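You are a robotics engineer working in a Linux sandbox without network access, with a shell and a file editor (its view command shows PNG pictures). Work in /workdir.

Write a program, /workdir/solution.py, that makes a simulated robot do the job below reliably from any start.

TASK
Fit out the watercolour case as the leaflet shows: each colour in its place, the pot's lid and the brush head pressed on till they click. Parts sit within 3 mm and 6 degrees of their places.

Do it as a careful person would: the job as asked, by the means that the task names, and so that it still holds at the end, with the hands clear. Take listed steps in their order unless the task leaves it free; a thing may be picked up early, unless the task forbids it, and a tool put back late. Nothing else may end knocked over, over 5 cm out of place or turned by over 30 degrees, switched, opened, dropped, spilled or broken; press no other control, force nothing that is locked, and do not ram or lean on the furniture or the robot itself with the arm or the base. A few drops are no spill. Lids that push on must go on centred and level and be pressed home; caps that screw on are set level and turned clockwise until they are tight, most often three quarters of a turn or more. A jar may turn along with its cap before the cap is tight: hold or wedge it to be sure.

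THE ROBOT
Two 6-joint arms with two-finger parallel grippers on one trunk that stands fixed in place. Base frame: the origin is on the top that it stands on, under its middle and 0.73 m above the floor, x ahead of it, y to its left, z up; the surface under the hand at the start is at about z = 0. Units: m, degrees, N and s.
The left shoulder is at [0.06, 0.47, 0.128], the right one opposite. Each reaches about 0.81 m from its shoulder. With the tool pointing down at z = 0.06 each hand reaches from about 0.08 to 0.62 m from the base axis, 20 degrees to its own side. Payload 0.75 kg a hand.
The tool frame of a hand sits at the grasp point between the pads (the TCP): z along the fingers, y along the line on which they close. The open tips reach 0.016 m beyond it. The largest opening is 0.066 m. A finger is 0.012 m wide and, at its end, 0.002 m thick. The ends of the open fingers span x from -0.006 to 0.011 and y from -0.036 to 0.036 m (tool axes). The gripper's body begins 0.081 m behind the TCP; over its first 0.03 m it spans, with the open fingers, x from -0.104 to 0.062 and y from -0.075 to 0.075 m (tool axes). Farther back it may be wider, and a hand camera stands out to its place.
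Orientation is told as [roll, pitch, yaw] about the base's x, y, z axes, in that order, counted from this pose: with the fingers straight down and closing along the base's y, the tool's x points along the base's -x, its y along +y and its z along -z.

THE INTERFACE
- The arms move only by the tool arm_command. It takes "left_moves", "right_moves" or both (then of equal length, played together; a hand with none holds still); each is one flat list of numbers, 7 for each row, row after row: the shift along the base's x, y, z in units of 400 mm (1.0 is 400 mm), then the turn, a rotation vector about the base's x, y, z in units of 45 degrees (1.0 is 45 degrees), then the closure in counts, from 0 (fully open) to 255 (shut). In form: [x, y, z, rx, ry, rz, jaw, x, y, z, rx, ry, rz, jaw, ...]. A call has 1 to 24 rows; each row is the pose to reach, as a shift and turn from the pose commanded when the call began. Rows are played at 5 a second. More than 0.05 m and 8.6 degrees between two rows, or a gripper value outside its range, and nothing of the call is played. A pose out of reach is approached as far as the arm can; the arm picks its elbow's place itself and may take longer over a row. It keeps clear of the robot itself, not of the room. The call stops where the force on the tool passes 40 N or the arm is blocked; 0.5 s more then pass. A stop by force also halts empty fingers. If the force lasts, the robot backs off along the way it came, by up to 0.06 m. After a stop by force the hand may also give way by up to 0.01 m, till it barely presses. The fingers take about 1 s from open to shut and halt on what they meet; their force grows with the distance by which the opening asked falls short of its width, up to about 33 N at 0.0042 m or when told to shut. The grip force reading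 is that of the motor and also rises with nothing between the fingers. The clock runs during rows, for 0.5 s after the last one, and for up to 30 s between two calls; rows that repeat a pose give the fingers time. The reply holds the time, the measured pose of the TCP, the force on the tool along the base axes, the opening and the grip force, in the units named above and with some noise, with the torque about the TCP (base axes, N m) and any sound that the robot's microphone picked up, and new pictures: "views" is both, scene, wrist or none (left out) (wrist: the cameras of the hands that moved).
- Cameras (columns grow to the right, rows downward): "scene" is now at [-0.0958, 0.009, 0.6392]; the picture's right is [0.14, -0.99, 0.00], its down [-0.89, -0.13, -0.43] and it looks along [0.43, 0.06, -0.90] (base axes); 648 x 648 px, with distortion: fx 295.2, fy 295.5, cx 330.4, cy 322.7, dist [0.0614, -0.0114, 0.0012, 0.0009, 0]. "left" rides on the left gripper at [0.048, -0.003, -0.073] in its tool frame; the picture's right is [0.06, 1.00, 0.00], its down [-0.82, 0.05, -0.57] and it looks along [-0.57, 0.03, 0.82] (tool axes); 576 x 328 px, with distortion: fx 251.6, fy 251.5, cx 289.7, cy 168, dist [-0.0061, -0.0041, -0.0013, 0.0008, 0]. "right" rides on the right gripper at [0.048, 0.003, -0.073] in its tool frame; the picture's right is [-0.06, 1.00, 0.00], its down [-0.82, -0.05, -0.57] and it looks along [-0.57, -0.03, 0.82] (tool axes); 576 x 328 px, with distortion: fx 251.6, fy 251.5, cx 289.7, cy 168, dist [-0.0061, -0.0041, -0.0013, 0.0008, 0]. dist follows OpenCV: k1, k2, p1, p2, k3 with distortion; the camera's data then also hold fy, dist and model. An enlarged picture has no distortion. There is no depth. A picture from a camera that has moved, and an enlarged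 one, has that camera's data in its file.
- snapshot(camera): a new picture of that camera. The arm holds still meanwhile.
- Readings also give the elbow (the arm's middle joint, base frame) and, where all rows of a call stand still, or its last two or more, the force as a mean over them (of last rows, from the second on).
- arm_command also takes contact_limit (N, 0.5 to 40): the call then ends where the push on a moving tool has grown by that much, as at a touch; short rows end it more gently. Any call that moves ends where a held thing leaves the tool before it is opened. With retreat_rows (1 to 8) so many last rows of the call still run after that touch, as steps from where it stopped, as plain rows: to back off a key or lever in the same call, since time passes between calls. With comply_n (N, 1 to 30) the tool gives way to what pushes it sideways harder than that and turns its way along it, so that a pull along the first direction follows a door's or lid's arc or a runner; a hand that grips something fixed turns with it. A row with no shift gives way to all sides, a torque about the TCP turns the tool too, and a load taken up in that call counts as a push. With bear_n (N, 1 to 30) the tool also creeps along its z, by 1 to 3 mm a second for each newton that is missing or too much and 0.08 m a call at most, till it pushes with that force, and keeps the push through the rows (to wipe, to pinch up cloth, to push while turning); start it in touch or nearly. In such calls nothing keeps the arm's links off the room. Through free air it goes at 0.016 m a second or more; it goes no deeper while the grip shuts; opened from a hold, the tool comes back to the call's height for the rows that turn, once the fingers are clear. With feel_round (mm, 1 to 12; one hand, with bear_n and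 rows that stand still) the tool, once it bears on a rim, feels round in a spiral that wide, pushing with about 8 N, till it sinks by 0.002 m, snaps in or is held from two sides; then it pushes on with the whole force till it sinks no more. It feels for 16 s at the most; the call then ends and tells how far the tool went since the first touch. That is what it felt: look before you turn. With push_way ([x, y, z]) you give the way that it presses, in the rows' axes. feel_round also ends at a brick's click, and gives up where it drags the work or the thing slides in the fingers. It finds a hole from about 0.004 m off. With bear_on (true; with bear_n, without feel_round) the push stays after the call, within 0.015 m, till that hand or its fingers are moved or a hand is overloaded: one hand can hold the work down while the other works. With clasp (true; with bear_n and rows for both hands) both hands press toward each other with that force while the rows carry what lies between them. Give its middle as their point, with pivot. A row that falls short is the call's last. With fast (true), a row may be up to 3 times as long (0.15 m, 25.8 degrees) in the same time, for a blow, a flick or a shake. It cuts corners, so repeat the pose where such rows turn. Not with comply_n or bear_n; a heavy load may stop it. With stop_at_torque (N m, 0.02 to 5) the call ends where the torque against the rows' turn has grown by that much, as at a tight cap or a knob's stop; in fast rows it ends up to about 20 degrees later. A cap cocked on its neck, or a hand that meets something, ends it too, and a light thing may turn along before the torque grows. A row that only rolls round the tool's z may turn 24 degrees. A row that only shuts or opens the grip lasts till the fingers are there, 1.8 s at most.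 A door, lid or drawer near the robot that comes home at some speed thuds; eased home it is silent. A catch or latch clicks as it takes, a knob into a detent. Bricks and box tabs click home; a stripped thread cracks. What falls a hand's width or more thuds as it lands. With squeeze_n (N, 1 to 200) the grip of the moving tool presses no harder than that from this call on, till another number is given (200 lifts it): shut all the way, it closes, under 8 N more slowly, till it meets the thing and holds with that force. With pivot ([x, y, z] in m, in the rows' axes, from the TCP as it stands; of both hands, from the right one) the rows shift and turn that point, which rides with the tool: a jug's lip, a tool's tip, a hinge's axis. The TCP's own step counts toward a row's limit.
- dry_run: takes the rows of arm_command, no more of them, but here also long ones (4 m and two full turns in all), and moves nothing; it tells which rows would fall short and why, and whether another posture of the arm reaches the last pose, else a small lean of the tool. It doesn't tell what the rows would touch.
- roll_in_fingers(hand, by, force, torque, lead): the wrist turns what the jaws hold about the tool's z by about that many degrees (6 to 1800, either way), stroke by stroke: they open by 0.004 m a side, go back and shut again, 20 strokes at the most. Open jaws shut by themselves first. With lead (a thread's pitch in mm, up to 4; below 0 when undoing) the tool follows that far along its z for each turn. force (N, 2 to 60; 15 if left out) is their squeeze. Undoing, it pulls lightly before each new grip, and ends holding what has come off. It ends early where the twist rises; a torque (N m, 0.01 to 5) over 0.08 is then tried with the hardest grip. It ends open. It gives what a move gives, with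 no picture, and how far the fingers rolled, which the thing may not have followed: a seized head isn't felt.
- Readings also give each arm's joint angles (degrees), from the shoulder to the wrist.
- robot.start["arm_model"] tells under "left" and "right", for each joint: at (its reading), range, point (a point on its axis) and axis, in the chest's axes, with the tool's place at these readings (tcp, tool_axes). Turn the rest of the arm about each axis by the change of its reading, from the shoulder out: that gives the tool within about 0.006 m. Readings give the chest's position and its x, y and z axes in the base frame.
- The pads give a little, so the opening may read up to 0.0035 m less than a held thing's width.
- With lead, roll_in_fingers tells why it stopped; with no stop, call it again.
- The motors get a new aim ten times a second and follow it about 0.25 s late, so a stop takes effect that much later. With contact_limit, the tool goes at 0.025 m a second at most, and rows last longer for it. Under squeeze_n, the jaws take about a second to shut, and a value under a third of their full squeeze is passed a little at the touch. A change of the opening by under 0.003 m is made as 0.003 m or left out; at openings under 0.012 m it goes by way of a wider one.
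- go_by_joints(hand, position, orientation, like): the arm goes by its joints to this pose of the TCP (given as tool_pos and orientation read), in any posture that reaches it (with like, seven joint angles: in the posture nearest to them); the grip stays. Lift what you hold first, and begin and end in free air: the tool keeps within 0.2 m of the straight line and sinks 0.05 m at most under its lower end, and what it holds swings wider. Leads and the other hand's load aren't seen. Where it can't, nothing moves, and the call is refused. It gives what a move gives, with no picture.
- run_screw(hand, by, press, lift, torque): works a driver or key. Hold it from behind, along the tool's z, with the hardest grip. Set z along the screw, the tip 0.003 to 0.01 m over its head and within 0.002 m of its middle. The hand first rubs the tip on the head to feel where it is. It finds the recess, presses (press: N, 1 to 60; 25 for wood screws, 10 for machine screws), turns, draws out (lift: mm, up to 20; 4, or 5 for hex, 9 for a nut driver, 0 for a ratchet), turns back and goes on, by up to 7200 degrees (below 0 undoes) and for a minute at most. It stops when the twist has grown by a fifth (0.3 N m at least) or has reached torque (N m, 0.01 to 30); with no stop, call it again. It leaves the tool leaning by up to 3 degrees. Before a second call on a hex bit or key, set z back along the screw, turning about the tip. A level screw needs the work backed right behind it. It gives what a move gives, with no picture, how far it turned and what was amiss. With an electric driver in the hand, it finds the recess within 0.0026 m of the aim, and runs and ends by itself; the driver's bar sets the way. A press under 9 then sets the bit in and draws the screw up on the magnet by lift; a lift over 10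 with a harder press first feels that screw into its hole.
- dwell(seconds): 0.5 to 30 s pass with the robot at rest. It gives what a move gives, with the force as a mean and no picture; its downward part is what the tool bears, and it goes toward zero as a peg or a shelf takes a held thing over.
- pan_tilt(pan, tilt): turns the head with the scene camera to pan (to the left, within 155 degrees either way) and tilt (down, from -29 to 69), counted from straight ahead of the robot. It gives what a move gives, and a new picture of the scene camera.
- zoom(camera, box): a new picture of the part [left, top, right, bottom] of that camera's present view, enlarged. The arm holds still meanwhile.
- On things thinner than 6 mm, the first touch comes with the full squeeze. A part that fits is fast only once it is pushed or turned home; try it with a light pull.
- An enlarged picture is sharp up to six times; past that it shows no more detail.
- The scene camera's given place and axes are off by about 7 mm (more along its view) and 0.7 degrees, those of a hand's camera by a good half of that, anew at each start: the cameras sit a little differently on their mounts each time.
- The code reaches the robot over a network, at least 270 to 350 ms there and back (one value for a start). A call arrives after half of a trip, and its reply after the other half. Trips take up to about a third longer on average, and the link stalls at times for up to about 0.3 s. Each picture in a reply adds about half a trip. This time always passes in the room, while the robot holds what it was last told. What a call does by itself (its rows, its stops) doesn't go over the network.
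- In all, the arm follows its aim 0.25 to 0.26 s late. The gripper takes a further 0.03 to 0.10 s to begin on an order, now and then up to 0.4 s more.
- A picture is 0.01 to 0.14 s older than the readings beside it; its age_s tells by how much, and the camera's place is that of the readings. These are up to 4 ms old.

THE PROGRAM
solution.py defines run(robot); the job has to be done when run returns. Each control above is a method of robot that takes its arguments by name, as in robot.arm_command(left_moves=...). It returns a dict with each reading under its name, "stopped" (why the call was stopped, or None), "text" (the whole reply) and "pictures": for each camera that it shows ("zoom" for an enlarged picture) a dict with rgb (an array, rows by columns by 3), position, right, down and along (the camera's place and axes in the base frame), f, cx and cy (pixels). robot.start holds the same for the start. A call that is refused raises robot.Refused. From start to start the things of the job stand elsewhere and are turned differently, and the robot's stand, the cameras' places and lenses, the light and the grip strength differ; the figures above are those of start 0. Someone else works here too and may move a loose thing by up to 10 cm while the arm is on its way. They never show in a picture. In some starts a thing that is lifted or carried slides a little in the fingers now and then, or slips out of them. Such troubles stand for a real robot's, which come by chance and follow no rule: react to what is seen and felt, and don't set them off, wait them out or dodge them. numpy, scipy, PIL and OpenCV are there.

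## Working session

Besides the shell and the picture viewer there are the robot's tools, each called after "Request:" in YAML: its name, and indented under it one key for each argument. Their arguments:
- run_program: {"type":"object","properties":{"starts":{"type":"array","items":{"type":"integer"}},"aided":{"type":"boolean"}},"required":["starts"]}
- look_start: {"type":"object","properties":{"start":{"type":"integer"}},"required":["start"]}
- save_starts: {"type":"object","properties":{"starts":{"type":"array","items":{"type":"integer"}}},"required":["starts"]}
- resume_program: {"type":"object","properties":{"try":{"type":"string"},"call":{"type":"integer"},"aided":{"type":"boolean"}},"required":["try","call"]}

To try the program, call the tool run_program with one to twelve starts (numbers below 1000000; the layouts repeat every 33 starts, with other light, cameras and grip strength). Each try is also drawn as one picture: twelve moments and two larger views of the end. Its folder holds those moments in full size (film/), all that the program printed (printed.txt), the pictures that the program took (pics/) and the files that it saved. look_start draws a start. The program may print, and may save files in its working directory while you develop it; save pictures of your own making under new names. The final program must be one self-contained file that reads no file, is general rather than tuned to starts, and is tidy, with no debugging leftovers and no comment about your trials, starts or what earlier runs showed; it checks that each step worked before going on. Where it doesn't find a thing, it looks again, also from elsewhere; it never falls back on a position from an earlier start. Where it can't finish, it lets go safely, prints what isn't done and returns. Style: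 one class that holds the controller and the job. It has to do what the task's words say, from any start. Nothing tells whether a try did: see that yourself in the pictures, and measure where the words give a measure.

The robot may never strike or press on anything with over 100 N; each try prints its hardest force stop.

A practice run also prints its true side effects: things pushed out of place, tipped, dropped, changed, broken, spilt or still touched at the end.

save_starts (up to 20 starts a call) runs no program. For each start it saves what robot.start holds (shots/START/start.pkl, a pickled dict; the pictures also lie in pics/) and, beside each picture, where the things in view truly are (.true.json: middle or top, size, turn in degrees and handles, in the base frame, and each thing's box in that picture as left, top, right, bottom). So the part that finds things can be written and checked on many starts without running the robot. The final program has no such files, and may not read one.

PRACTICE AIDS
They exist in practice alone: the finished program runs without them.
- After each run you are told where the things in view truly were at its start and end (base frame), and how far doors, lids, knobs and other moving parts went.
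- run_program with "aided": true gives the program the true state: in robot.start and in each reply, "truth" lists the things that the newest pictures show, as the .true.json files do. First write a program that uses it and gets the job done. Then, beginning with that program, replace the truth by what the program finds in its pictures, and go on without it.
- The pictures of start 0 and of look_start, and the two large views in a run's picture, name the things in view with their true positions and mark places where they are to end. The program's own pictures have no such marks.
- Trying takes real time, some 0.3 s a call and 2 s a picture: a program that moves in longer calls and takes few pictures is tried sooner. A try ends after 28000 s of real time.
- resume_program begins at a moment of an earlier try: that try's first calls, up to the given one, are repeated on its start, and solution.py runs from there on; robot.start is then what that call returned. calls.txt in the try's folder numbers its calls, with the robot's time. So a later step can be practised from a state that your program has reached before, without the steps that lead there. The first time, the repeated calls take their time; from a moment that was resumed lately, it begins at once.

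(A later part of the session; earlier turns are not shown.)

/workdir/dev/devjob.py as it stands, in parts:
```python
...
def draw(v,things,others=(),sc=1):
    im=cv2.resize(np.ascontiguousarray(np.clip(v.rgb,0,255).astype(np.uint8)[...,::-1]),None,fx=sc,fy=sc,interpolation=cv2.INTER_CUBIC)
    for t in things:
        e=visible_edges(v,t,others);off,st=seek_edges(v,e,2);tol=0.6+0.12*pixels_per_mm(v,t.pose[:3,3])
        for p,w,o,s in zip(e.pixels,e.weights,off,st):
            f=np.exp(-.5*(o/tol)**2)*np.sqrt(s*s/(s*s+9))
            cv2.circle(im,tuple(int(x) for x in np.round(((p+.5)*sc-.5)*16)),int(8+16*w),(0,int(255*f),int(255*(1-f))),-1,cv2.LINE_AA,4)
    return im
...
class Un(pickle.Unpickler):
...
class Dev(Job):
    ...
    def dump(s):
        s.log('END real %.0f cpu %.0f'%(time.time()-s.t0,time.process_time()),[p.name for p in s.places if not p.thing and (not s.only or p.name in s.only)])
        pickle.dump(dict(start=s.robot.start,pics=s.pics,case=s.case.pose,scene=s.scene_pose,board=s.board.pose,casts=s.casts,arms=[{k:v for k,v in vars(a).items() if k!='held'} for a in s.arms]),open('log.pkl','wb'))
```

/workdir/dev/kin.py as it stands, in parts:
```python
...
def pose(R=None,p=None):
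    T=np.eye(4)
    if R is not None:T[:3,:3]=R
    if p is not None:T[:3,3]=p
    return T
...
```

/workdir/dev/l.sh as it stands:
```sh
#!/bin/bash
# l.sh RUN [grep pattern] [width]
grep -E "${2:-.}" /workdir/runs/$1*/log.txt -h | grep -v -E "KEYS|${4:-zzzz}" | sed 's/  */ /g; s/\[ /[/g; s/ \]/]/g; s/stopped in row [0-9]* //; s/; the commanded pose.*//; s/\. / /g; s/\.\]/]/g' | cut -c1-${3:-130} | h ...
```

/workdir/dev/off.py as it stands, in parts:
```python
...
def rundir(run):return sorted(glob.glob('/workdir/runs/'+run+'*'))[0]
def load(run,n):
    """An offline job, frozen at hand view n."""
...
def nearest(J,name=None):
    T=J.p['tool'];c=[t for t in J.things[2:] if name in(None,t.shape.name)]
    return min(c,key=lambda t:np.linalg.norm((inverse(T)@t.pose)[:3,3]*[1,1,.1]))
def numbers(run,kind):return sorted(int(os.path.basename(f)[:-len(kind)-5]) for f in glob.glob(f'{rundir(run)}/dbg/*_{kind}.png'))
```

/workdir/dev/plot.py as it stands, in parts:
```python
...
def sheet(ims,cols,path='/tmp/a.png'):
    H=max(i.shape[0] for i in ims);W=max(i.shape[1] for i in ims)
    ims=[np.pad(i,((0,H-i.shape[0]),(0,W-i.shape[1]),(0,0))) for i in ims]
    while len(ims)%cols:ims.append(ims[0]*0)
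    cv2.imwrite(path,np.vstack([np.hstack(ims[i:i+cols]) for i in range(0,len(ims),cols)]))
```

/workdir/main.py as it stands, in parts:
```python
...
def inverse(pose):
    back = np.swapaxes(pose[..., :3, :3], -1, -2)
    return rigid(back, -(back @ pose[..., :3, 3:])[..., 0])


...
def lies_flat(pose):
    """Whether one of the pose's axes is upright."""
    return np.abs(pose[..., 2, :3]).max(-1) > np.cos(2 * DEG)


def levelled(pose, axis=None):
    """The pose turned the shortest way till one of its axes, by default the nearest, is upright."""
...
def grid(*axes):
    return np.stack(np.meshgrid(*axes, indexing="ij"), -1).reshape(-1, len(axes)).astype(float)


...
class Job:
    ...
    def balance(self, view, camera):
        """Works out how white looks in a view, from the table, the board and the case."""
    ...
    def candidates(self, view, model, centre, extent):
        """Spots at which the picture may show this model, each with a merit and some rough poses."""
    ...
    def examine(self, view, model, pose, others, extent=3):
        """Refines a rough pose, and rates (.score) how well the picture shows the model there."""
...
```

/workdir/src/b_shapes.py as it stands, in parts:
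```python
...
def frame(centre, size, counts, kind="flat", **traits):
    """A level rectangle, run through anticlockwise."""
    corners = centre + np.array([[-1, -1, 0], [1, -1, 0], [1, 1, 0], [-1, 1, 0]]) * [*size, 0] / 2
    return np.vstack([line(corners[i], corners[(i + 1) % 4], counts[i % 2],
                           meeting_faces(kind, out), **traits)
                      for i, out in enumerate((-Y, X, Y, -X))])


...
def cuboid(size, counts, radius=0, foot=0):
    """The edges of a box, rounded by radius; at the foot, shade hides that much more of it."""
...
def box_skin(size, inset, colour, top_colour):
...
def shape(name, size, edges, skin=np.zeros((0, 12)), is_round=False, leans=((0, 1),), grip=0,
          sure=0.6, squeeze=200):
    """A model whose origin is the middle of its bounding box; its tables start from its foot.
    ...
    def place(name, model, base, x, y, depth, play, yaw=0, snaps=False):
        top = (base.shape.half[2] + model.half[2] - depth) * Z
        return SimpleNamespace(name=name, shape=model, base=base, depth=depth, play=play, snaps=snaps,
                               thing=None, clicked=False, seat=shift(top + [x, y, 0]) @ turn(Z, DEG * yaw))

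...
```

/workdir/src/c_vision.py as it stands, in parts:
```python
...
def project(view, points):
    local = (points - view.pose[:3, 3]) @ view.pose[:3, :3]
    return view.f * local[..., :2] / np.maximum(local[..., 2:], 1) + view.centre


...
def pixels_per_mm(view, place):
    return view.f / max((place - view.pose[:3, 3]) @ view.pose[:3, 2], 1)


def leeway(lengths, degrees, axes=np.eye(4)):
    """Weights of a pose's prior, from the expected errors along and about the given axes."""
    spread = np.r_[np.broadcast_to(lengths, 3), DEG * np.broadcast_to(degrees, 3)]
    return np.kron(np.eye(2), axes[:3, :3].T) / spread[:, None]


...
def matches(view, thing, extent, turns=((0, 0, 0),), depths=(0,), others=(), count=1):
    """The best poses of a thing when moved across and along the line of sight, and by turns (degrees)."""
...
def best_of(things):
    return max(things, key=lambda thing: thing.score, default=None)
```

View /tmp/a.png

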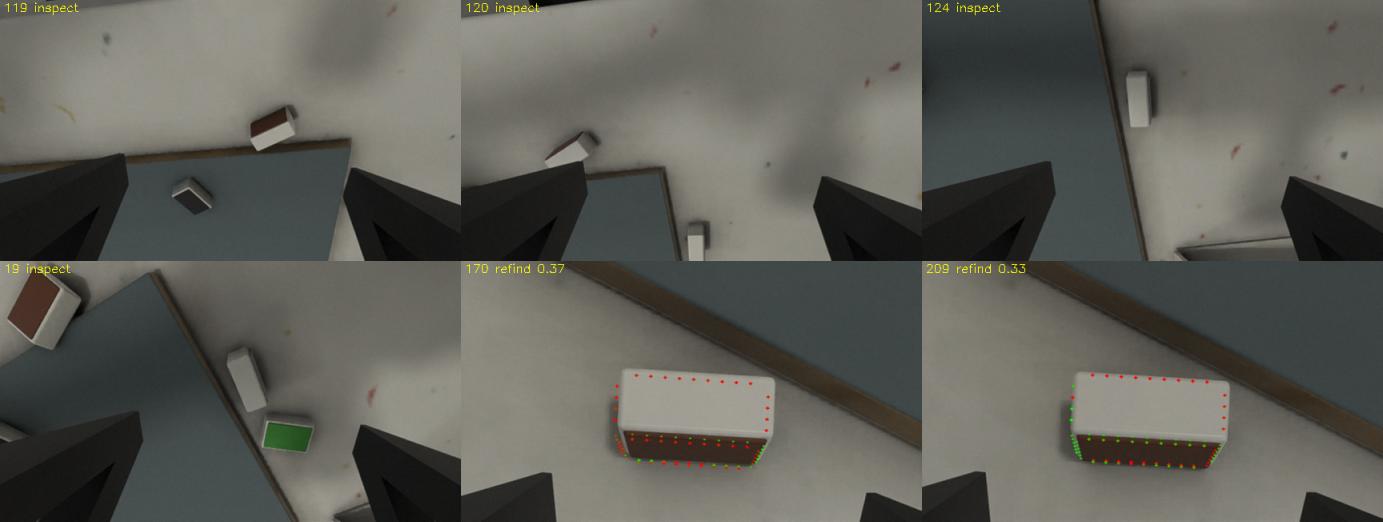

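```bash
cd /workdir/dev; cat > t1.py <<'E'
from off import *
run='029_start0';ims=[]
for n,pt in((124,(539,423,10)),(19,(539,423,10)),(120,(539,423,10)),(119,(459,514,10)),(119,(385,385,19)),(170,(462,514,10)),(209,(462,514,10)),(107,(462,514,10)),(149,(462,514,10))):
    J=load(run,n);v=J.balance(J.view,J.p['camera']);pt=np.array(pt,float)
    if n in(170,209,107):v.shade=.45
    others=[t for t in J.things if np.linalg.norm(t.pose[:3,3]-pt-[11,0,0])>25]
    spots=sorted(J.candidates(v,PAN,pt+[11,0,0],25),key=lambda s:-s.merit)
    print(n,'spots',[(round(float(s.merit),2),s.place.round()) for s in spots[:3]])
    res=[J.examine(v,PAN,p,others) for s in spots[:2] for p in s.poses]
    res+=[J.examine(v,PAN,levelled(t.pose),others) for t in res if not lies_flat(t.pose)]
    res.sort(key=lambda t:-t.score)
    for t in res[:2]:print('   score %.2f match %.2f paint %.2f share %.2f'%(t.score,t.match,t.paints.max(),t.share),list(PAINTS)[t.paints.argmax()],t.pose[:3,3].round(),t.pose[2,:3].round(2))
    if res:
        t=res[0];c=project(v,t.pose[:3,3]);r=int(28*pixels_per_mm(v,t.pose[:3,3]));sc=300/(2*r)
        im=draw(v,[t],others,sc);im=cv2.getRectSubPix(im,(300,300),tuple(map(float,c*sc)));ims.append(im)
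sheet(ims,5)
E
python t1.py
```

```text
124 spots [(0.38, array([552., 431.,  15.])), (0.35, array([564., 433.,  15.])), (0.32, array([546., 401.,  15.]))]
   score 0.34 match 0.47 paint 0.73 share 1.00 yellow [550. 432.  15.] [-0.    1.   -0.01]
   score 0.31 match 0.48 paint 0.65 share 1.00 yellow [548. 430.  10.] [-1.    0.   -0.01]
19 spots [(0.44, array([550., 431.,  15.])), (0.37, array([568., 401.,  15.])), (0.34, array([564., 425.,  15.]))]
   score 0.37 match 0.49 paint 0.77 share 1.00 yellow [549. 429.  11.] [-1.  0.  0.]
   score 0.35 match 0.44 paint 0.78 share 1.00 yellow [551. 430.  15.] [ 0.    1.   -0.02]
120 spots [(0.44, array([548., 433.,  15.])), (0.42, array([548., 419.,  15.])), (0.36, array([564., 431.,  15.]))]
   score 0.54 match 0.69 paint 0.78 share 0.82 yellow [548. 429.  10.] [-1. -0.  0.]
   score 0.54 match 0.69 paint 0.78 share 0.82 yellow [547. 429.  10.] [-1.  0. -0.]
119 spots [(0.65, array([470., 522.,  15.])), (0.3, array([442., 518.,  15.]))]
   score 0.68 match 0.75 paint 0.90 share 1.00 beige [470. 518.  11.] [-1.   -0.    0.02]
   score 0.25 match 0.28 paint 0.67 share 1.00 grey [438. 517.   7.] [-0. -0.  1.]
119 spots []
170 spots [(0.39, array([469., 520.,  15.])), (0.27, array([465., 532.,  15.]))]
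   score 0.33 match 0.35 paint 0.94 share 1.00 beige [469. 518.  11.] [-1.   -0.01  0.03]
   score 0.32 match 0.34 paint 0.94 share 1.00 beige [469. 518.  11.] [-1.   -0.    0.03]
209 spots [(0.38, array([469., 518.,  15.])), (0.26, array([465., 532.,  15.]))]
   score 0.31 match 0.33 paint 0.93 share 1.00 beige [470. 518.  10.] [-1.   -0.    0.02]
   score 0.29 match 0.47 paint 0.73 share 0.97 grey [471. 510.  13.] [-0.9   0.    0.44]
107 spots [(0.33, array([471., 516.,  15.]))]
   score 0.48 match 0.64 paint 0.75 share 1.00 yellow [469. 519.  10.] [-1. -0. -0.]
   score 0.42 match 0.56 paint 0.75 share 1.00 yellow [469. 519.  10.] [-1.  0.  0.]
149 spots [(0.47, array([471., 520.,  15.])), (0.26, array([463., 532.,  15.]))]
   score 0.42 match 0.54 paint 0.78 share 1.00 yellow [470. 519.  11.] [-1.   -0.    0.02]
   score 0.38 match 0.48 paint 0.78 share 1.00 yellow [470. 520.  11.] [-1.    0.   -0.01]
```

View /tmp/a.png

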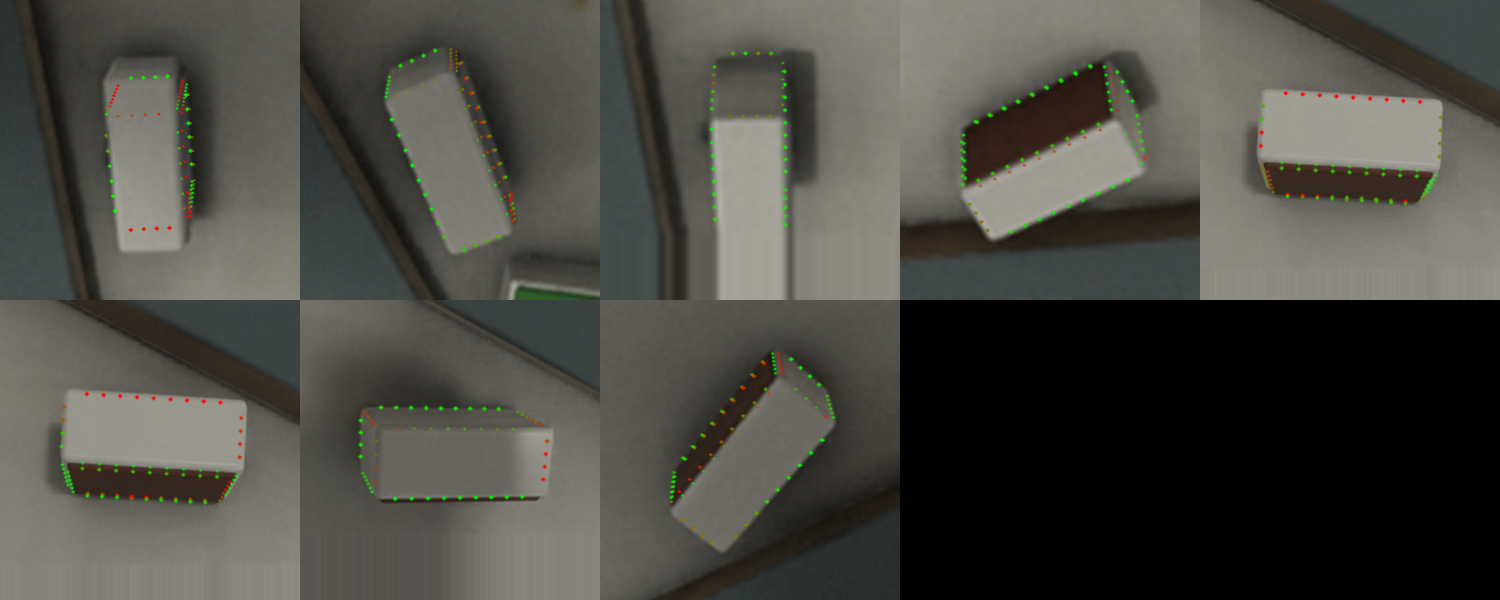

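```bash
cd /workdir/dev; cat > t2.py <<'E'
from off import *
run='029_start0';ims=[]
P2=shape("pan", (20, 31, 14), [cuboid((20, 31, 13.6), (6, 9, 4), radius=1.2, foot=0),frame(14 * Z, (17.8, 28.7), (6, 9), polarity=1)],box_skin((20, 31, 14), 2.4, 1.08, ANY_PAINT),leans=PAN.leans)
for n,pt in((124,(539,423,10)),(19,(539,423,10)),(119,(459,514,10)),(170,(462,514,10)),(107,(462,514,10)),(149,(462,514,10))):
    J=load(run,n);v=J.balance(J.view,J.p['camera']);pt=np.array(pt,float)
    if n in(170,209,107):v.shade=.45
    others=[t for t in J.things if np.linalg.norm(t.pose[:3,3]-pt-[11,0,0])>25]
    spots=sorted(J.candidates(v,P2,pt+[11,0,0],25),key=lambda s:-s.merit)
    res=[J.examine(v,P2,p,others) for s in spots[:2] for p in s.poses]
    res+=[J.examine(v,P2,levelled(t.pose),others) for t in res if not lies_flat(t.pose)]
    res.sort(key=lambda t:-t.score)
    t=res[0];print(n,'   score %.2f match %.2f paint %.2f share %.2f'%(t.score,t.match,t.paints.max(),t.share),list(PAINTS)[t.paints.argmax()],t.pose[:3,3].round(),t.pose[2,:3].round(2))
    fit(v,[(t,leeway(5,2))],others,reaches=(5,4,3,2,2));print('      free',t.match,t.pose[:3,3].round(1))
    c=project(v,t.pose[:3,3]);r=int(22*pixels_per_mm(v,t.pose[:3,3]));sc=500/(2*r)
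    v.rgb=v.rgb*1.4;im=draw(v,[t],others,sc);im=cv2.getRectSubPix(im,(500,500),tuple(map(float,c*sc)));ims.append(im)
sheet(ims,3)
E
python t2.py
```

```text
124    score 0.46 match 0.74 paint 0.62 share 1.00 yellow [549. 429.  10.] [-1.  0. -0.]
      free 0.7523851002557597 [549.3 429.7  10.9]
19    score 0.54 match 0.71 paint 0.77 share 1.00 yellow [550. 429.  10.] [-1. -0. -0.]
      free 0.7431366020866532 [549.9 429.8  12.3]
119    score 0.68 match 0.71 paint 0.96 share 1.00 beige [470. 518.  10.] [-1. -0.  0.]
      free 0.7457625396545149 [469.6 518.1   9.6]
170    score 0.58 match 0.62 paint 0.95 share 1.00 beige [469. 518.  10.] [-1.   -0.    0.04]
      free 0.6307901927748648 [469.5 518.2  10.1]
107    score 0.44 match 0.59 paint 0.75 share 1.00 yellow [468. 519.  10.] [-1.   -0.01  0.  ]
      free 0.747134808839662 [469.1 518.9  12.9]
149    score 0.55 match 0.70 paint 0.78 share 1.00 yellow [470. 519.  10.] [-1.    0.   -0.01]
      free 0.7584887985353296 [470.3 520.   12.6]
```

View /tmp/a.png

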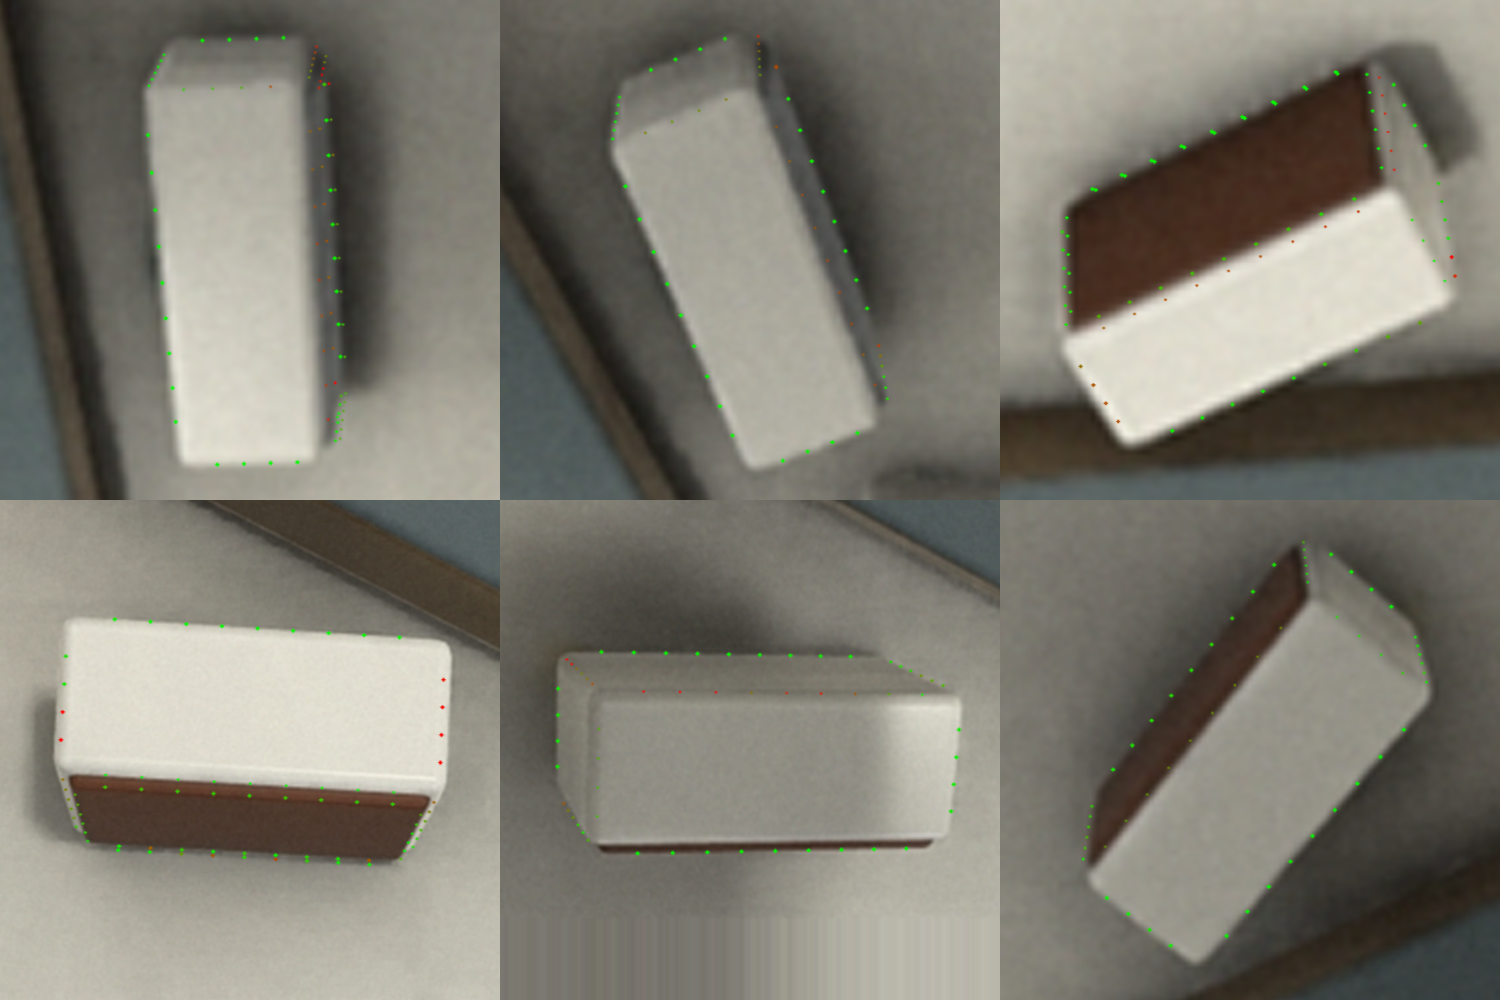

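```bash
cd /workdir/dev; cat > t3.py <<'E'
from off import *
D={'refind':[],'grasp':[],'check':[],'side':[]}
for run in('029_start0','029_start1','029_start3','029_start6','029_start8'):
  for kind in('refind','grasp','check'):
    k=0
    for n in numbers(run,kind)[::2 if kind!='grasp' else 5]:
        if not os.path.exists(f'{rundir(run)}/dbg/{n:03d}.pkl'):continue
        J=load(run,n);t=J.arm.held or nearest(J)
        if t.shape is not PAN or t.pose[2,2]<.9:continue
        v=J.balance(J.view,J.p['camera']);others=[o for o in J.things if o is not t]
        if kind=='grasp':t.pose=J.p['tool']@inverse(J.p['grasp']);others=[]
        t.pose=matches(v,t,6,grid([0],[0],(-3,0,3)),(-2,0,2),others)[0];fit(v,[(t,leeway(3,2))],others,reaches=(5,4,3,2,2))
        if t.match>.6 and k<6:k+=1;v.rgb=None;D[kind].append((v,t.pose,[SimpleNamespace(shape=o.shape,pose=o.pose) for o in others]))
P2=shape("pan", (20, 31, 14), [cuboid((20, 31, 13.3), (6, 9, 4), radius=1.2, foot=0),frame(14 * Z, (17.8, 28.7), (6, 9), polarity=1)],box_skin((20, 31, 14), 2.4, 1.08, ANY_PAINT),leans=PAN.leans)
run='029_start0'
for n,pt in((124,(539,423,10)),(19,(539,423,10)),(119,(459,514,10)),(170,(462,514,10)),(209,(462,514,10)),(107,(462,514,10)),(149,(462,514,10)),(108,(462,514,10)),(165,(462,514,10))):
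    J=load(run,n);v=J.balance(J.view,J.p['camera']);pt=np.array(pt,float)
    if n in(170,209,107):v.shade=.45
    others=[t for t in J.things if np.linalg.norm(t.pose[:3,3]-pt-[11,0,0])>25]
    spots=sorted(J.candidates(v,P2,pt+[11,0,0],25),key=lambda s:-s.merit)
    res=[J.examine(v,P2,p,others) for s in spots[:2] for p in s.poses]
    res+=[J.examine(v,P2,levelled(t.pose),others) for t in res if not lies_flat(t.pose)]
    t=best_of(res);fit(v,[(t,leeway(5,2))],others,reaches=(5,4,3,2,2));D['side'].append((v,t.pose,others))
print({k:len(d) for k,d in D.items()})
Pk2=type('Pk2',(pickle.Pickler,),{'persistent_id':lambda s,o:o.name if isinstance(o,SimpleNamespace) and hasattr(o,'hull') else None})
Pk2(open('/tmp/pans.pk','wb')).dump(D)
E
python t3.py
cat > t4.py <<'E'
from off import *
D=Un(open('/tmp/pans.pk','rb')).load()
def model(x=20,y=31,h=13.6,r=1.2,foot=.8,px=17.8,py=28.7,pz=14,low=0):
    E=[cuboid((x,y,h),(6,9,4),radius=r,foot=foot),frame(pz*Z,(px,py),(6,9),polarity=1) if not low else frame(pz*Z,(px,py),(6,9),polarity=1)]
    return shape("pan",(20,31,14),E)
def ev(**k):
    m=model(**k);o=[]
    for kind,d in D.items():
        r=[]
        for v,p,others in d:
            t=SimpleNamespace(shape=m,pose=p);fit(v,[(t,leeway(3,2))],others,reaches=(4,3,2,2));r.append((t.match,(t.pose-p)[2,3]))
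        o+=list(np.mean(r,0))
    print(k,np.array(o).round(3),flush=True)
if __name__=='__main__':
  ev()
  for f in(0,.4):
    for h in(13.6,13.2,12.8):ev(foot=f,h=h)
  for r in(.8,1.6):ev(foot=0,h=13.2,r=r)
  for d in(-.3,.3):ev(foot=0,h=13.2,px=17.8+d,py=28.7+d)
  for d in(-.4,.4):ev(foot=0,h=13.2,pz=14+d)
  for d in(-.3,.3):ev(foot=0,h=13.2,y=31+d)
E
python t4.py
```

```text
{'refind': 28, 'grasp': 28, 'check': 29, 'side': 9}
{} [ 0.85  0.01  0.79  0.01  0.77 -0.05  0.68  0.84]
{'foot': 0, 'h': 13.6} [ 0.83 -0.14  0.75 -0.71  0.77 -0.05  0.69 -0.1 ]
{'foot': 0, 'h': 13.2} [ 0.82  0.26  0.77 -0.57  0.79  0.09  0.67  0.14]
{'foot': 0, 'h': 12.8} [ 0.79  0.02  0.73 -0.12  0.79  0.12  0.64  0.45]
{'foot': 0.4, 'h': 13.6} [ 0.84 -0.07  0.77 -0.37  0.77 -0.05  0.74  0.75]
{'foot': 0.4, 'h': 13.2} [ 0.83  0.21  0.79 -0.15  0.79  0.09  0.69  1.17]
{'foot': 0.4, 'h': 12.8} [ 0.81 -0.01  0.74  0.09  0.79  0.12  0.65  1.2 ]
{'foot': 0, 'h': 13.2, 'r': 0.8} [ 0.83 -0.17  0.75 -0.57  0.78 -0.05  0.67 -0.4 ]
{'foot': 0, 'h': 13.2, 'r': 1.6} [0.8  0.17 0.74 0.1  0.79 0.2  0.67 0.88]
{'foot': 0, 'h': 13.2, 'px': 17.5, 'py': 28.4} [ 0.85  0.73  0.77 -0.08  0.76  0.98  0.67  0.22]
{'foot': 0, 'h': 13.2, 'px': 18.1, 'py': 29.0} [ 0.75 -0.29  0.74 -0.81  0.77 -0.72  0.67  0.11]
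{'foot': 0, 'h': 13.2, 'pz': 13.6} [ 0.84  0.32  0.77 -0.02  0.77  0.33  0.72 -0.35]
{'foot': 0, 'h': 13.2, 'pz': 14.4} [ 0.8   0.17  0.73 -0.71  0.79 -0.24  0.63 -0.13]
{'foot': 0, 'h': 13.2, 'y': 30.7} [ 0.78  0.36  0.77 -0.52  0.79  0.3   0.66  0.68]
{'foot': 0, 'h': 13.2, 'y': 31.3} [ 0.83 -0.31  0.78 -0.56  0.78 -0.18  0.68 -0.31]
```

```bash
cd /workdir/dev; cat > t5.py <<'E'
from off import *
D=Un(open('/tmp/pans.pk','rb')).load()
def model(x,y,h,r,foot,px,py,pz,taper):
    e=cuboid((x,y,h),(6,9,4),radius=r,foot=foot)
    k=taper*(1-(e[:,2]-r)/(h-2*r)).clip(0,1)
    e[:,0]*=1-k/(x/2-r);e[:,1]*=1-k/(y/2-r)
    return shape("pan",(20,31,14),[e,frame(pz*Z,(px,py),(6,9),polarity=1)])
def ev(k):
    m=model(**k);o=[];dz=[]
    for kind,d in D.items():
        r=[]
        for v,p,others in d:
            t=SimpleNamespace(shape=m,pose=p);fit(v,[(t,leeway(3,2))],others,reaches=(4,3,2));r.append((t.match,(t.pose-p)[2,3]))
        o.append(np.mean(r,0)[0]);dz.append(np.mean(r,0)[1])
    return np.mean(o),np.array(o).round(3),np.array(dz).round(2)
k=dict(x=20,y=31,h=13.3,r=1.2,foot=.3,px=17.8,py=28.7,pz=13.8,taper=0.)
best=ev(k);print(best)
for step in(.3,.3,.15):
  for name in('taper','foot','h','pz','r','x','px','py'):
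    for sgn in(1,-1):
        ok=False
        while True:
            k2=dict(k);k2[name]=round(k[name]+sgn*step,2);r=ev(k2)
            if r[0]>best[0]+.0005:best,k,ok=r,k2,True
            else:break
        if ok:break
  print(k,best,flush=True)
E
time python t5.py
```

```text
(np.float64(0.783524116519961), array([0.84, 0.78, 0.78, 0.73]), array([ 0.23, -0.06,  0.18,  1.12]))
{'x': 20, 'y': 31, 'h': 13.3, 'r': 1.2, 'foot': 0.3, 'px': 17.8, 'py': 28.7, 'pz': 13.8, 'taper': 0.3} (np.float64(0.7843276971942258), array([0.84, 0.79, 0.78, 0.73]), array([0.43, 0.51, 0.2 , 1.98]))
{'x': 20, 'y': 31, 'h': 13.3, 'r': 1.2, 'foot': 0.3, 'px': 17.8, 'py': 28.7, 'pz': 13.8, 'taper': 0.3} (np.float64(0.7843276971942258), array([0.84, 0.79, 0.78, 0.73]), array([0.43, 0.51, 0.2 , 1.98]))
{'x': 20, 'y': 31, 'h': 13.3, 'r': 1.2, 'foot': 0.45, 'px': 17.8, 'py': 28.7, 'pz': 13.8, 'taper': 0.15} (np.float64(0.7880350936759423), array([0.85, 0.79, 0.78, 0.73]), array([0.36, 0.36, 0.17, 1.92]))
real	0m29.091s
user	0m28.498s
sys	0m0.152s
```

```bash
cd /workdir; dev/l.sh 029_start0 '.' 170 zzz 2000 | awk '$1>=170 && $1<=196' | grep -v -E 'inspect.*\[\]$' | head -40; grep -n "zoom" runs/029_start0*/calls.txt | grep scene | tail -42 | cut -c1-120 | head -24
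```

```text
170 1582s refind 0.37 [0 0 0 0 0 0]
170 1582s TROUBLE the pan is not where it was
180 1693s survey [('stand', 0.54)] missing ['pan']
180 1693s state 775
183 1712s inspect [419.11 555.41 14.96] [('pan', 0.66, array([469.8 , 517.97, 10.64]), np.float64(0.02))]
187 1735s inspect [418.84 435.41 14.97] [('pan', 0.67, array([383.81, 385 , 18.83]), np.float64(1.0))]
187 1735s == plan grey left final 2.91 lean [0 0] [385 385 19] [369 86 47]
188 1743s refind 0.89 [-0.7 1.5 0.9 -0.4 -0.5 0.5]
188 1752s took 18.80 20.00
189 1757s grasp 0.74 [-0.2 0.15 0.34 -0.03 -0.38 0.09]
190 1757s reg 0.34 0.57 [1.73 -0.16 -0.75 0.03 0.07 0] base [0.13 -0.18 -0.04]
191 1763s grasp 0.74 [-0.03 0.02 0.13 0.02 0.05 0.03]
192 1763s reg 0.33 0.56 [1.94 0.01 -1.54 0.07 0.18 0.04] base [0.06 0.26 0.07]
192 1767s plunge False 1 h 5.9 [0.1 -0.3 0.4 1.1 -0] -> [1.3 -0.9 3.2] f [0 1 2]
192 1772s rub 2 [-0 0.5 0.2 0.3 0.3 -0.1] f [-0 -1 0]
193 1778s reg 0.36 0.65 [1.69 -0.36 -0.94 0.07 0.23 0.06] base [0.18 -0.5 -0.13]
194 1778s CHECK grey True 0.76 [-0.6 0.4 -1.6 0.1 1.1 0] black grey [0.97 0.97]
194 1778s state 820
194 1778s == plan black left final 2.56 lean [7 7] [384 385 19] [369 59 47]
195 1786s refind 0.18 [0 0 0 0 0 0]
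195 1786s TROUBLE the pan is not where it was
```

```bash
cd /workdir/dev; ls -t | head -40 | tr '\n' ' '; echo; for f in $(ls -t det*.py | head -2); do echo "## $f"; cat $f; done; ls ../runs | head -60 | tr '\n' ' '
```

```text
t5.py t4.py t3.py t2.py t1.py __pycache__ devjob.py gr2.py gr.py an6.py prof.py an5.py l.sh geo.py an4.py reg.py an3.py an2.py an1.py exp1.py wb2.py wb.py off.py ed.py s.py plan1.py det5.py det4.py det2.py det1.py det3.py col2.py col1.py o1.py data.py fing3.py fing2.py plot.py body.py fingfit.py 
## det5.py
from data import *
def dbg(v,t,others=(),sc=5,size=300):
    e=visible_edges(v,t,others);off,st=seek_edges(v,e,2);tol=0.6+0.12*pixels_per_mm(v,t.pose[:3,3])
    c=project(v,t.pose[:3,3]);A=np.array([[sc,0,size/2-sc*c[0]],[0,sc,size/2-sc*c[1]]])
    im=cv2.warpAffine(bgr(v.rgb),A,(size,size),flags=cv2.INTER_CUBIC)
    for p,w,o,s,n in zip(e.pixels,e.weights,off,st,e.normals):
        f=np.exp(-.5*(o/tol)**2)*np.sqrt(s*s/(s*s+9));q=lambda p:tuple(int(x) for x in np.round((A[:,:2]@p+A[:,2])*16))
        col=(0,int(255*f),int(255*(1-f)))
        cv2.circle(im,q(p),int(8+20*w),col,-1,cv2.LINE_AA,4)
        if s>0:cv2.line(im,q(p),q(p+n*o),(255,0,0),1,cv2.LINE_AA,4)
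    return im
if __name__=='__main__':
  ims=[]
  for a in sys.argv[1:]:
    i,key=a.split(':');i=int(i)
    d=load(i);tr=truth_of(d);V=tiles(d);J=job_for(d);J.balance(make_view([p for p in d['pics'] if p['tag']=='case'][-1]['pic'],d['scene']),'scene')
    for n,p,tilt,yaw in tr:
        if key not in n or ('carr' in n and tilt<2):continue
        v,c=min(V,key=lambda a:np.abs(a[1]-p)[:2].max());J.balance(v,'scene');m=CARRIER if 'carr' in n else PAN
        S=J.candidates(v,m,p,12,[]);S.sort(key=lambda s:-s.merit)
        t=max((J.examine(v,m,P,J.things) for s in S[:2] for P in s.poses),key=lambda t:t.score)
        print(i,n,[round(s.merit,2) for s in S],t.pose[:3,3]-p,'%.2f %.2f %.2f'%(t.score,t.match,t.paints.max()),tilt,np.degrees(np.arccos(t.pose[2,2])).round(),v.white.round())
        ims.append(dbg(v,t,J.things,sc=5 if m is PAN else 1))
  sheet(ims,5)
## det4.py
from data import *
M={m.name:m for m in(PAN,CARRIER,DISH,BLOCK,POT,LID,HANDLE,HEAD,STAND)}
kind=lambda n:'carrier' if 'carrier' in n else 'pan' if 'pan' in n else n.split()[-1]
A=[]
for i in survey_logs():
    d=load(i);tr=truth_of(d);V=tiles(d);R=pickle.load(open(f'/tmp/det{i}.pkl','rb'))
    for t in R:
        if t.name=='pan' and not any(kind(n)==t.name and np.linalg.norm(t.pose[:3,3]-p)<20 for n,p,_,_ in tr):
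            t.shape=PAN;v=V[t.tile][0];sc=2.5;im=overlay(v,[t],sc=sc);im=cv2.getRectSubPix(im,(180,180),tuple(map(float,(project(v,t.pose[:3,3])+.5)*sc-.5)))
            cv2.putText(im,f'{i} {t.score:.2f} {np.degrees(np.arccos(t.pose[2,2])):.0f}',(2,12),0,.45,(0,0,255));A.append((t.score,im))
A.sort(key=lambda a:-a[0]);print(len(A))
sheet([a[1] for a in A[::int(sys.argv[1])][:24]],8)
001_start0 003_start0 004_start0 005_start0 006_start0 007_start0 008_start0 009_start0 009_start1 009_start2 010_start0 011_start1 012_start10 012_start11 012_start2 012_start3 012_start33 012_start4 012_start5 012_start6 012_start7 012_start8 012_start9 013_start1 013_start3 013_start5 014_start1 015_start1 015_start2 016_start1 017_start1 018_start1 019_start1 019_start2 019_start3 020_start1 021_start1 022_start1 023_start1 024_start1 024_start3 024_start5 025_start1 025_start3 025_start4 026_start1 026_start3 026_start4 026_start6 027_start4 028_start2 028_start3 028_start4 028_start7 029_start0 029_start1 029_start3 029_start6 029_start8 
```

```bash
cd /workdir/dev; cat data.py; cat det2.py det3.py; cat ed.py; cat plot.py | head -30
```

```text
import sys,pickle,glob
sys.path.insert(0,'/workdir');sys.path.insert(0,'/workdir/dev')
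from main import *
from plot import *
np.set_printoptions(precision=2,suppress=True,linewidth=170)
def survey_logs():
    out={}
    for f in ['/workdir/runs/011_start1/log.pkl']+glob.glob('/workdir/runs/012_start*/log.pkl'):
        out[int(f.split('start')[1].split('/')[0])]=f
    return dict(sorted(out.items()))
def load(i): return pickle.load(open(survey_logs()[i],'rb'))
def bgr(a): return np.ascontiguousarray(np.clip(a,0,255).astype(np.uint8)[...,::-1])
def ortho(views,z=12,res=1.2,box=(60,700,-450,680)):
    Xs,Ys=np.meshgrid(np.arange(box[1],box[0],-res),np.arange(box[3],box[2],-res),indexing='ij');out=np.zeros(Xs.shape+(3,),np.float32);best=np.full(Xs.shape,1e9)
    for v in views:
        uv=project(v,np.stack([Xs,Ys,Xs*0+z],-1)).astype(np.float32);d=np.abs(uv-324).max(-1);k=(d<best)&(d<322)
        out[k]=cv2.remap(v.rgb,uv,None,cv2.INTER_LINEAR)[k];best[k]=d[k]
    return out
def overlay(v,things,others=(),sc=1,im=None,col=(0,255,0)):
    if im is None: im=cv2.resize(bgr(v.rgb),None,fx=sc,fy=sc,interpolation=cv2.INTER_CUBIC)
    for t in things:
        e=visible_edges(v,t,others)
        for p,w in zip(e.pixels,e.weights):
            if w>0.25:cv2.circle(im,tuple(int(x) for x in np.round(((p+.5)*sc-.5)*16)),10,col,-1,cv2.LINE_AA,4)
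    return im
def job_for(d):
    J=Job(SimpleNamespace(start=d['start']));J.scene_pose=d['scene']
    J.case=SimpleNamespace(shape=CASE,pose=d['case']);J.board=SimpleNamespace(shape=BOARD,pose=d['board']);J.things=[J.board,J.case]
    return J
def truth_of(d):
    t=d['start']['truth'];c=d['case'][:3,3];yc=min((33,83,133),key=lambda y:abs(y-c[1]))
    W=d['case']@inverse(shift((360,yc,23)))
    return [(x['name'],carry(W,1000*np.array([x['centre']]))[0],x['tilt'],x['yaw']) for x in t]
def tiles(d):
    c=d['case'][:3,3];V=[make_view(p['pic'],d['scene']) for p in d['pics'] if p['tag']=='tile']
    return list(zip(V,[np.r_[c[0]+x,c[1]+y,15] for x in(-135,135) for y in(-300,-30,240,430)]))
from data import *
M={m.name:m for m in(PAN,CARRIER,DISH,BLOCK,POT,LID,HANDLE,HEAD,STAND)}
ims=[];TT={};FF={}
for i in survey_logs():
    d=load(i);R=pickle.load(open(f'/tmp/det{i}.pkl','rb'));tr=truth_of(d);V=tiles(d)
    kind=lambda n:'carrier' if 'carrier' in n else 'pan' if 'pan' in n else n.split()[-1]
    for n,p,tilt,yaw in tr:
        C=[t for t in R if t.name==kind(n) and np.linalg.norm(t.pose[:3,3]-p)<20]
        if not C:print(i,n,'MISSING',tilt);continue
        t=max(C,key=lambda t:t.score);e=t.pose[:3,3]-p;tl=np.degrees(np.arccos(t.pose[2,2]))
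        TT.setdefault(kind(n),[]).append([t.score,t.merit,*e])
        cn=list(PAINTS)[t.paints.argmax()] if t.name=='pan' and np.ptp(t.paints)>.01 else ''
        if t.score<.5 or np.abs(e).max()>2 or abs(tl-tilt)>4 or cn not in n or not t.kept:print(i,n,t.kept,'s%.2f m%.2f c%.2f mis%.1f'%(t.score,t.match,t.paints.max(),t.misfit),e,tilt,round(tl),cn)
    for t in R:
        if t.name in('pan','carrier','dish','block') and not any(kind(n)==t.name and np.linalg.norm(t.pose[:3,3]-p)<20 for n,p,_,_ in tr):FF.setdefault(t.name,[]).append((round(t.score,2),i,*(t.pose[:2,3]-d['case'][:2,3]).round().tolist()))
    print(i,[(n,[round(float(t.score),2) for t in sorted([t for t in R if t.name==n],key=lambda t:-t.score)[:2]]) for n in('pot','lid','handle','head','stand')])
for k in TT:
    a=np.array(TT[k]);print(k,a.min(0)[:2],np.median(a,0),a.std(0));print([tuple(map(float,x)) for x in sorted(FF.get(k,[]))[::-1][:8]])
from data import *
M={m.name:m for m in(PAN,CARRIER,DISH,BLOCK,POT,LID,HANDLE,HEAD,STAND)}
ims=[]
kind=lambda n:'carrier' if 'carrier' in n else 'pan' if 'pan' in n else n.split()[-1]
for a in sys.argv[1:]:
    i,key=a.split(':');i=int(i)
    d=load(i);tr=truth_of(d);V=tiles(d);R=pickle.load(open(f'/tmp/det{i}.pkl','rb'))
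    for n,p,tilt,yaw in tr:
        if key not in n:continue
        C=[t for t in R if t.name==kind(n) and np.linalg.norm(t.pose[:3,3]-p)<(40 if 'carr' in n else 25)]
        v,c=min(V,key=lambda a:np.abs(a[1]-p)[:2].max());sc=1.3 if 'carr' in n else 4
        if C:
            t=max(C,key=lambda t:t.score);t.shape=M[t.name];v=V[t.tile][0];im=overlay(v,[t],sc=sc)
            print(i,n,p-d['case'][:3,3]*[1,1,0],tilt,yaw,t.pose[:3,3]-p,round(t.score,2),round(t.match,2),t.pose[2,:3])
        else:im=overlay(v,[],sc=sc);print(i,n,p-d['case'][:3,3]*[1,1,0],tilt,yaw)
        uv=(project(v,p)+.5)*sc-.5;im=cv2.getRectSubPix(im,(300,300),tuple(map(float,uv)))
        cv2.putText(im,f'{i} {n[:6]} {tilt}',(2,12),0,.45,(0,0,255));ims.append(im)
sheet(ims,5)
def sub(path,a,b,count=1):
    path='/workdir/'+path;s=open(path).read();assert a in s,(path,a);open(path,'w').write(s.replace(a,b) if count==0 else s.replace(a,b,count))
def between(path,a,b,new):
    path='/workdir/'+path;s=open(path).read();i=s.index(a);j=s.index(b,i) if b else len(s);open(path,'w').write(s[:i]+new+s[j:])
import numpy as np,cv2
COL=[(200,0,0),(0,150,0),(0,0,220),(200,120,0),(150,0,150),(0,150,150),(0,0,0)]
def plot(series,title='',size=(420,300),lines=True,lim=None):
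    W,H=size;im=np.full((H,W,3),255,np.uint8)
    xs=np.concatenate([np.asarray(s[0],float) for s in series]);ys=np.concatenate([np.asarray(s[1],float) for s in series])
    x0,x1,y0,y1=lim or (xs.min(),xs.max()+1e-9,ys.min(),ys.max()+1e-9)
    f=lambda x,y:(int(35+(x-x0)/(x1-x0)*(W-45)),int(H-20-(y-y0)/(y1-y0)*(H-40)))
    for t in np.linspace(y0,y1,5):
        cv2.line(im,f(x0,t),f(x1,t),(220,220,220));cv2.putText(im,f'{t:.3g}',(0,f(x0,t)[1]),0,.35,(0,0,0))
    for t in np.linspace(x0,x1,5):
        cv2.line(im,f(t,y0),f(t,y1),(220,220,220));cv2.putText(im,f'{t:.3g}',(f(t,y0)[0]-10,H-5),0,.35,(0,0,0))
    for i,(x,y) in enumerate(series):
        P=[f(a,b) for a,b in zip(x,y)]
        for p in P:cv2.circle(im,p,2,COL[i%7][::-1],-1)
        if lines:cv2.polylines(im,[np.array(P)],False,COL[i%7][::-1])
    cv2.putText(im,title,(40,12),0,.45,(0,0,0));return im
def sheet(ims,cols,path='/tmp/a.png'):
    H=max(i.shape[0] for i in ims);W=max(i.shape[1] for i in ims)
    ims=[np.pad(i,((0,H-i.shape[0]),(0,W-i.shape[1]),(0,0))) for i in ims]
    while len(ims)%cols:ims.append(ims[0]*0)
    cv2.imwrite(path,np.vstack([np.hstack(ims[i:i+cols]) for i in range(0,len(ims),cols)]))
```

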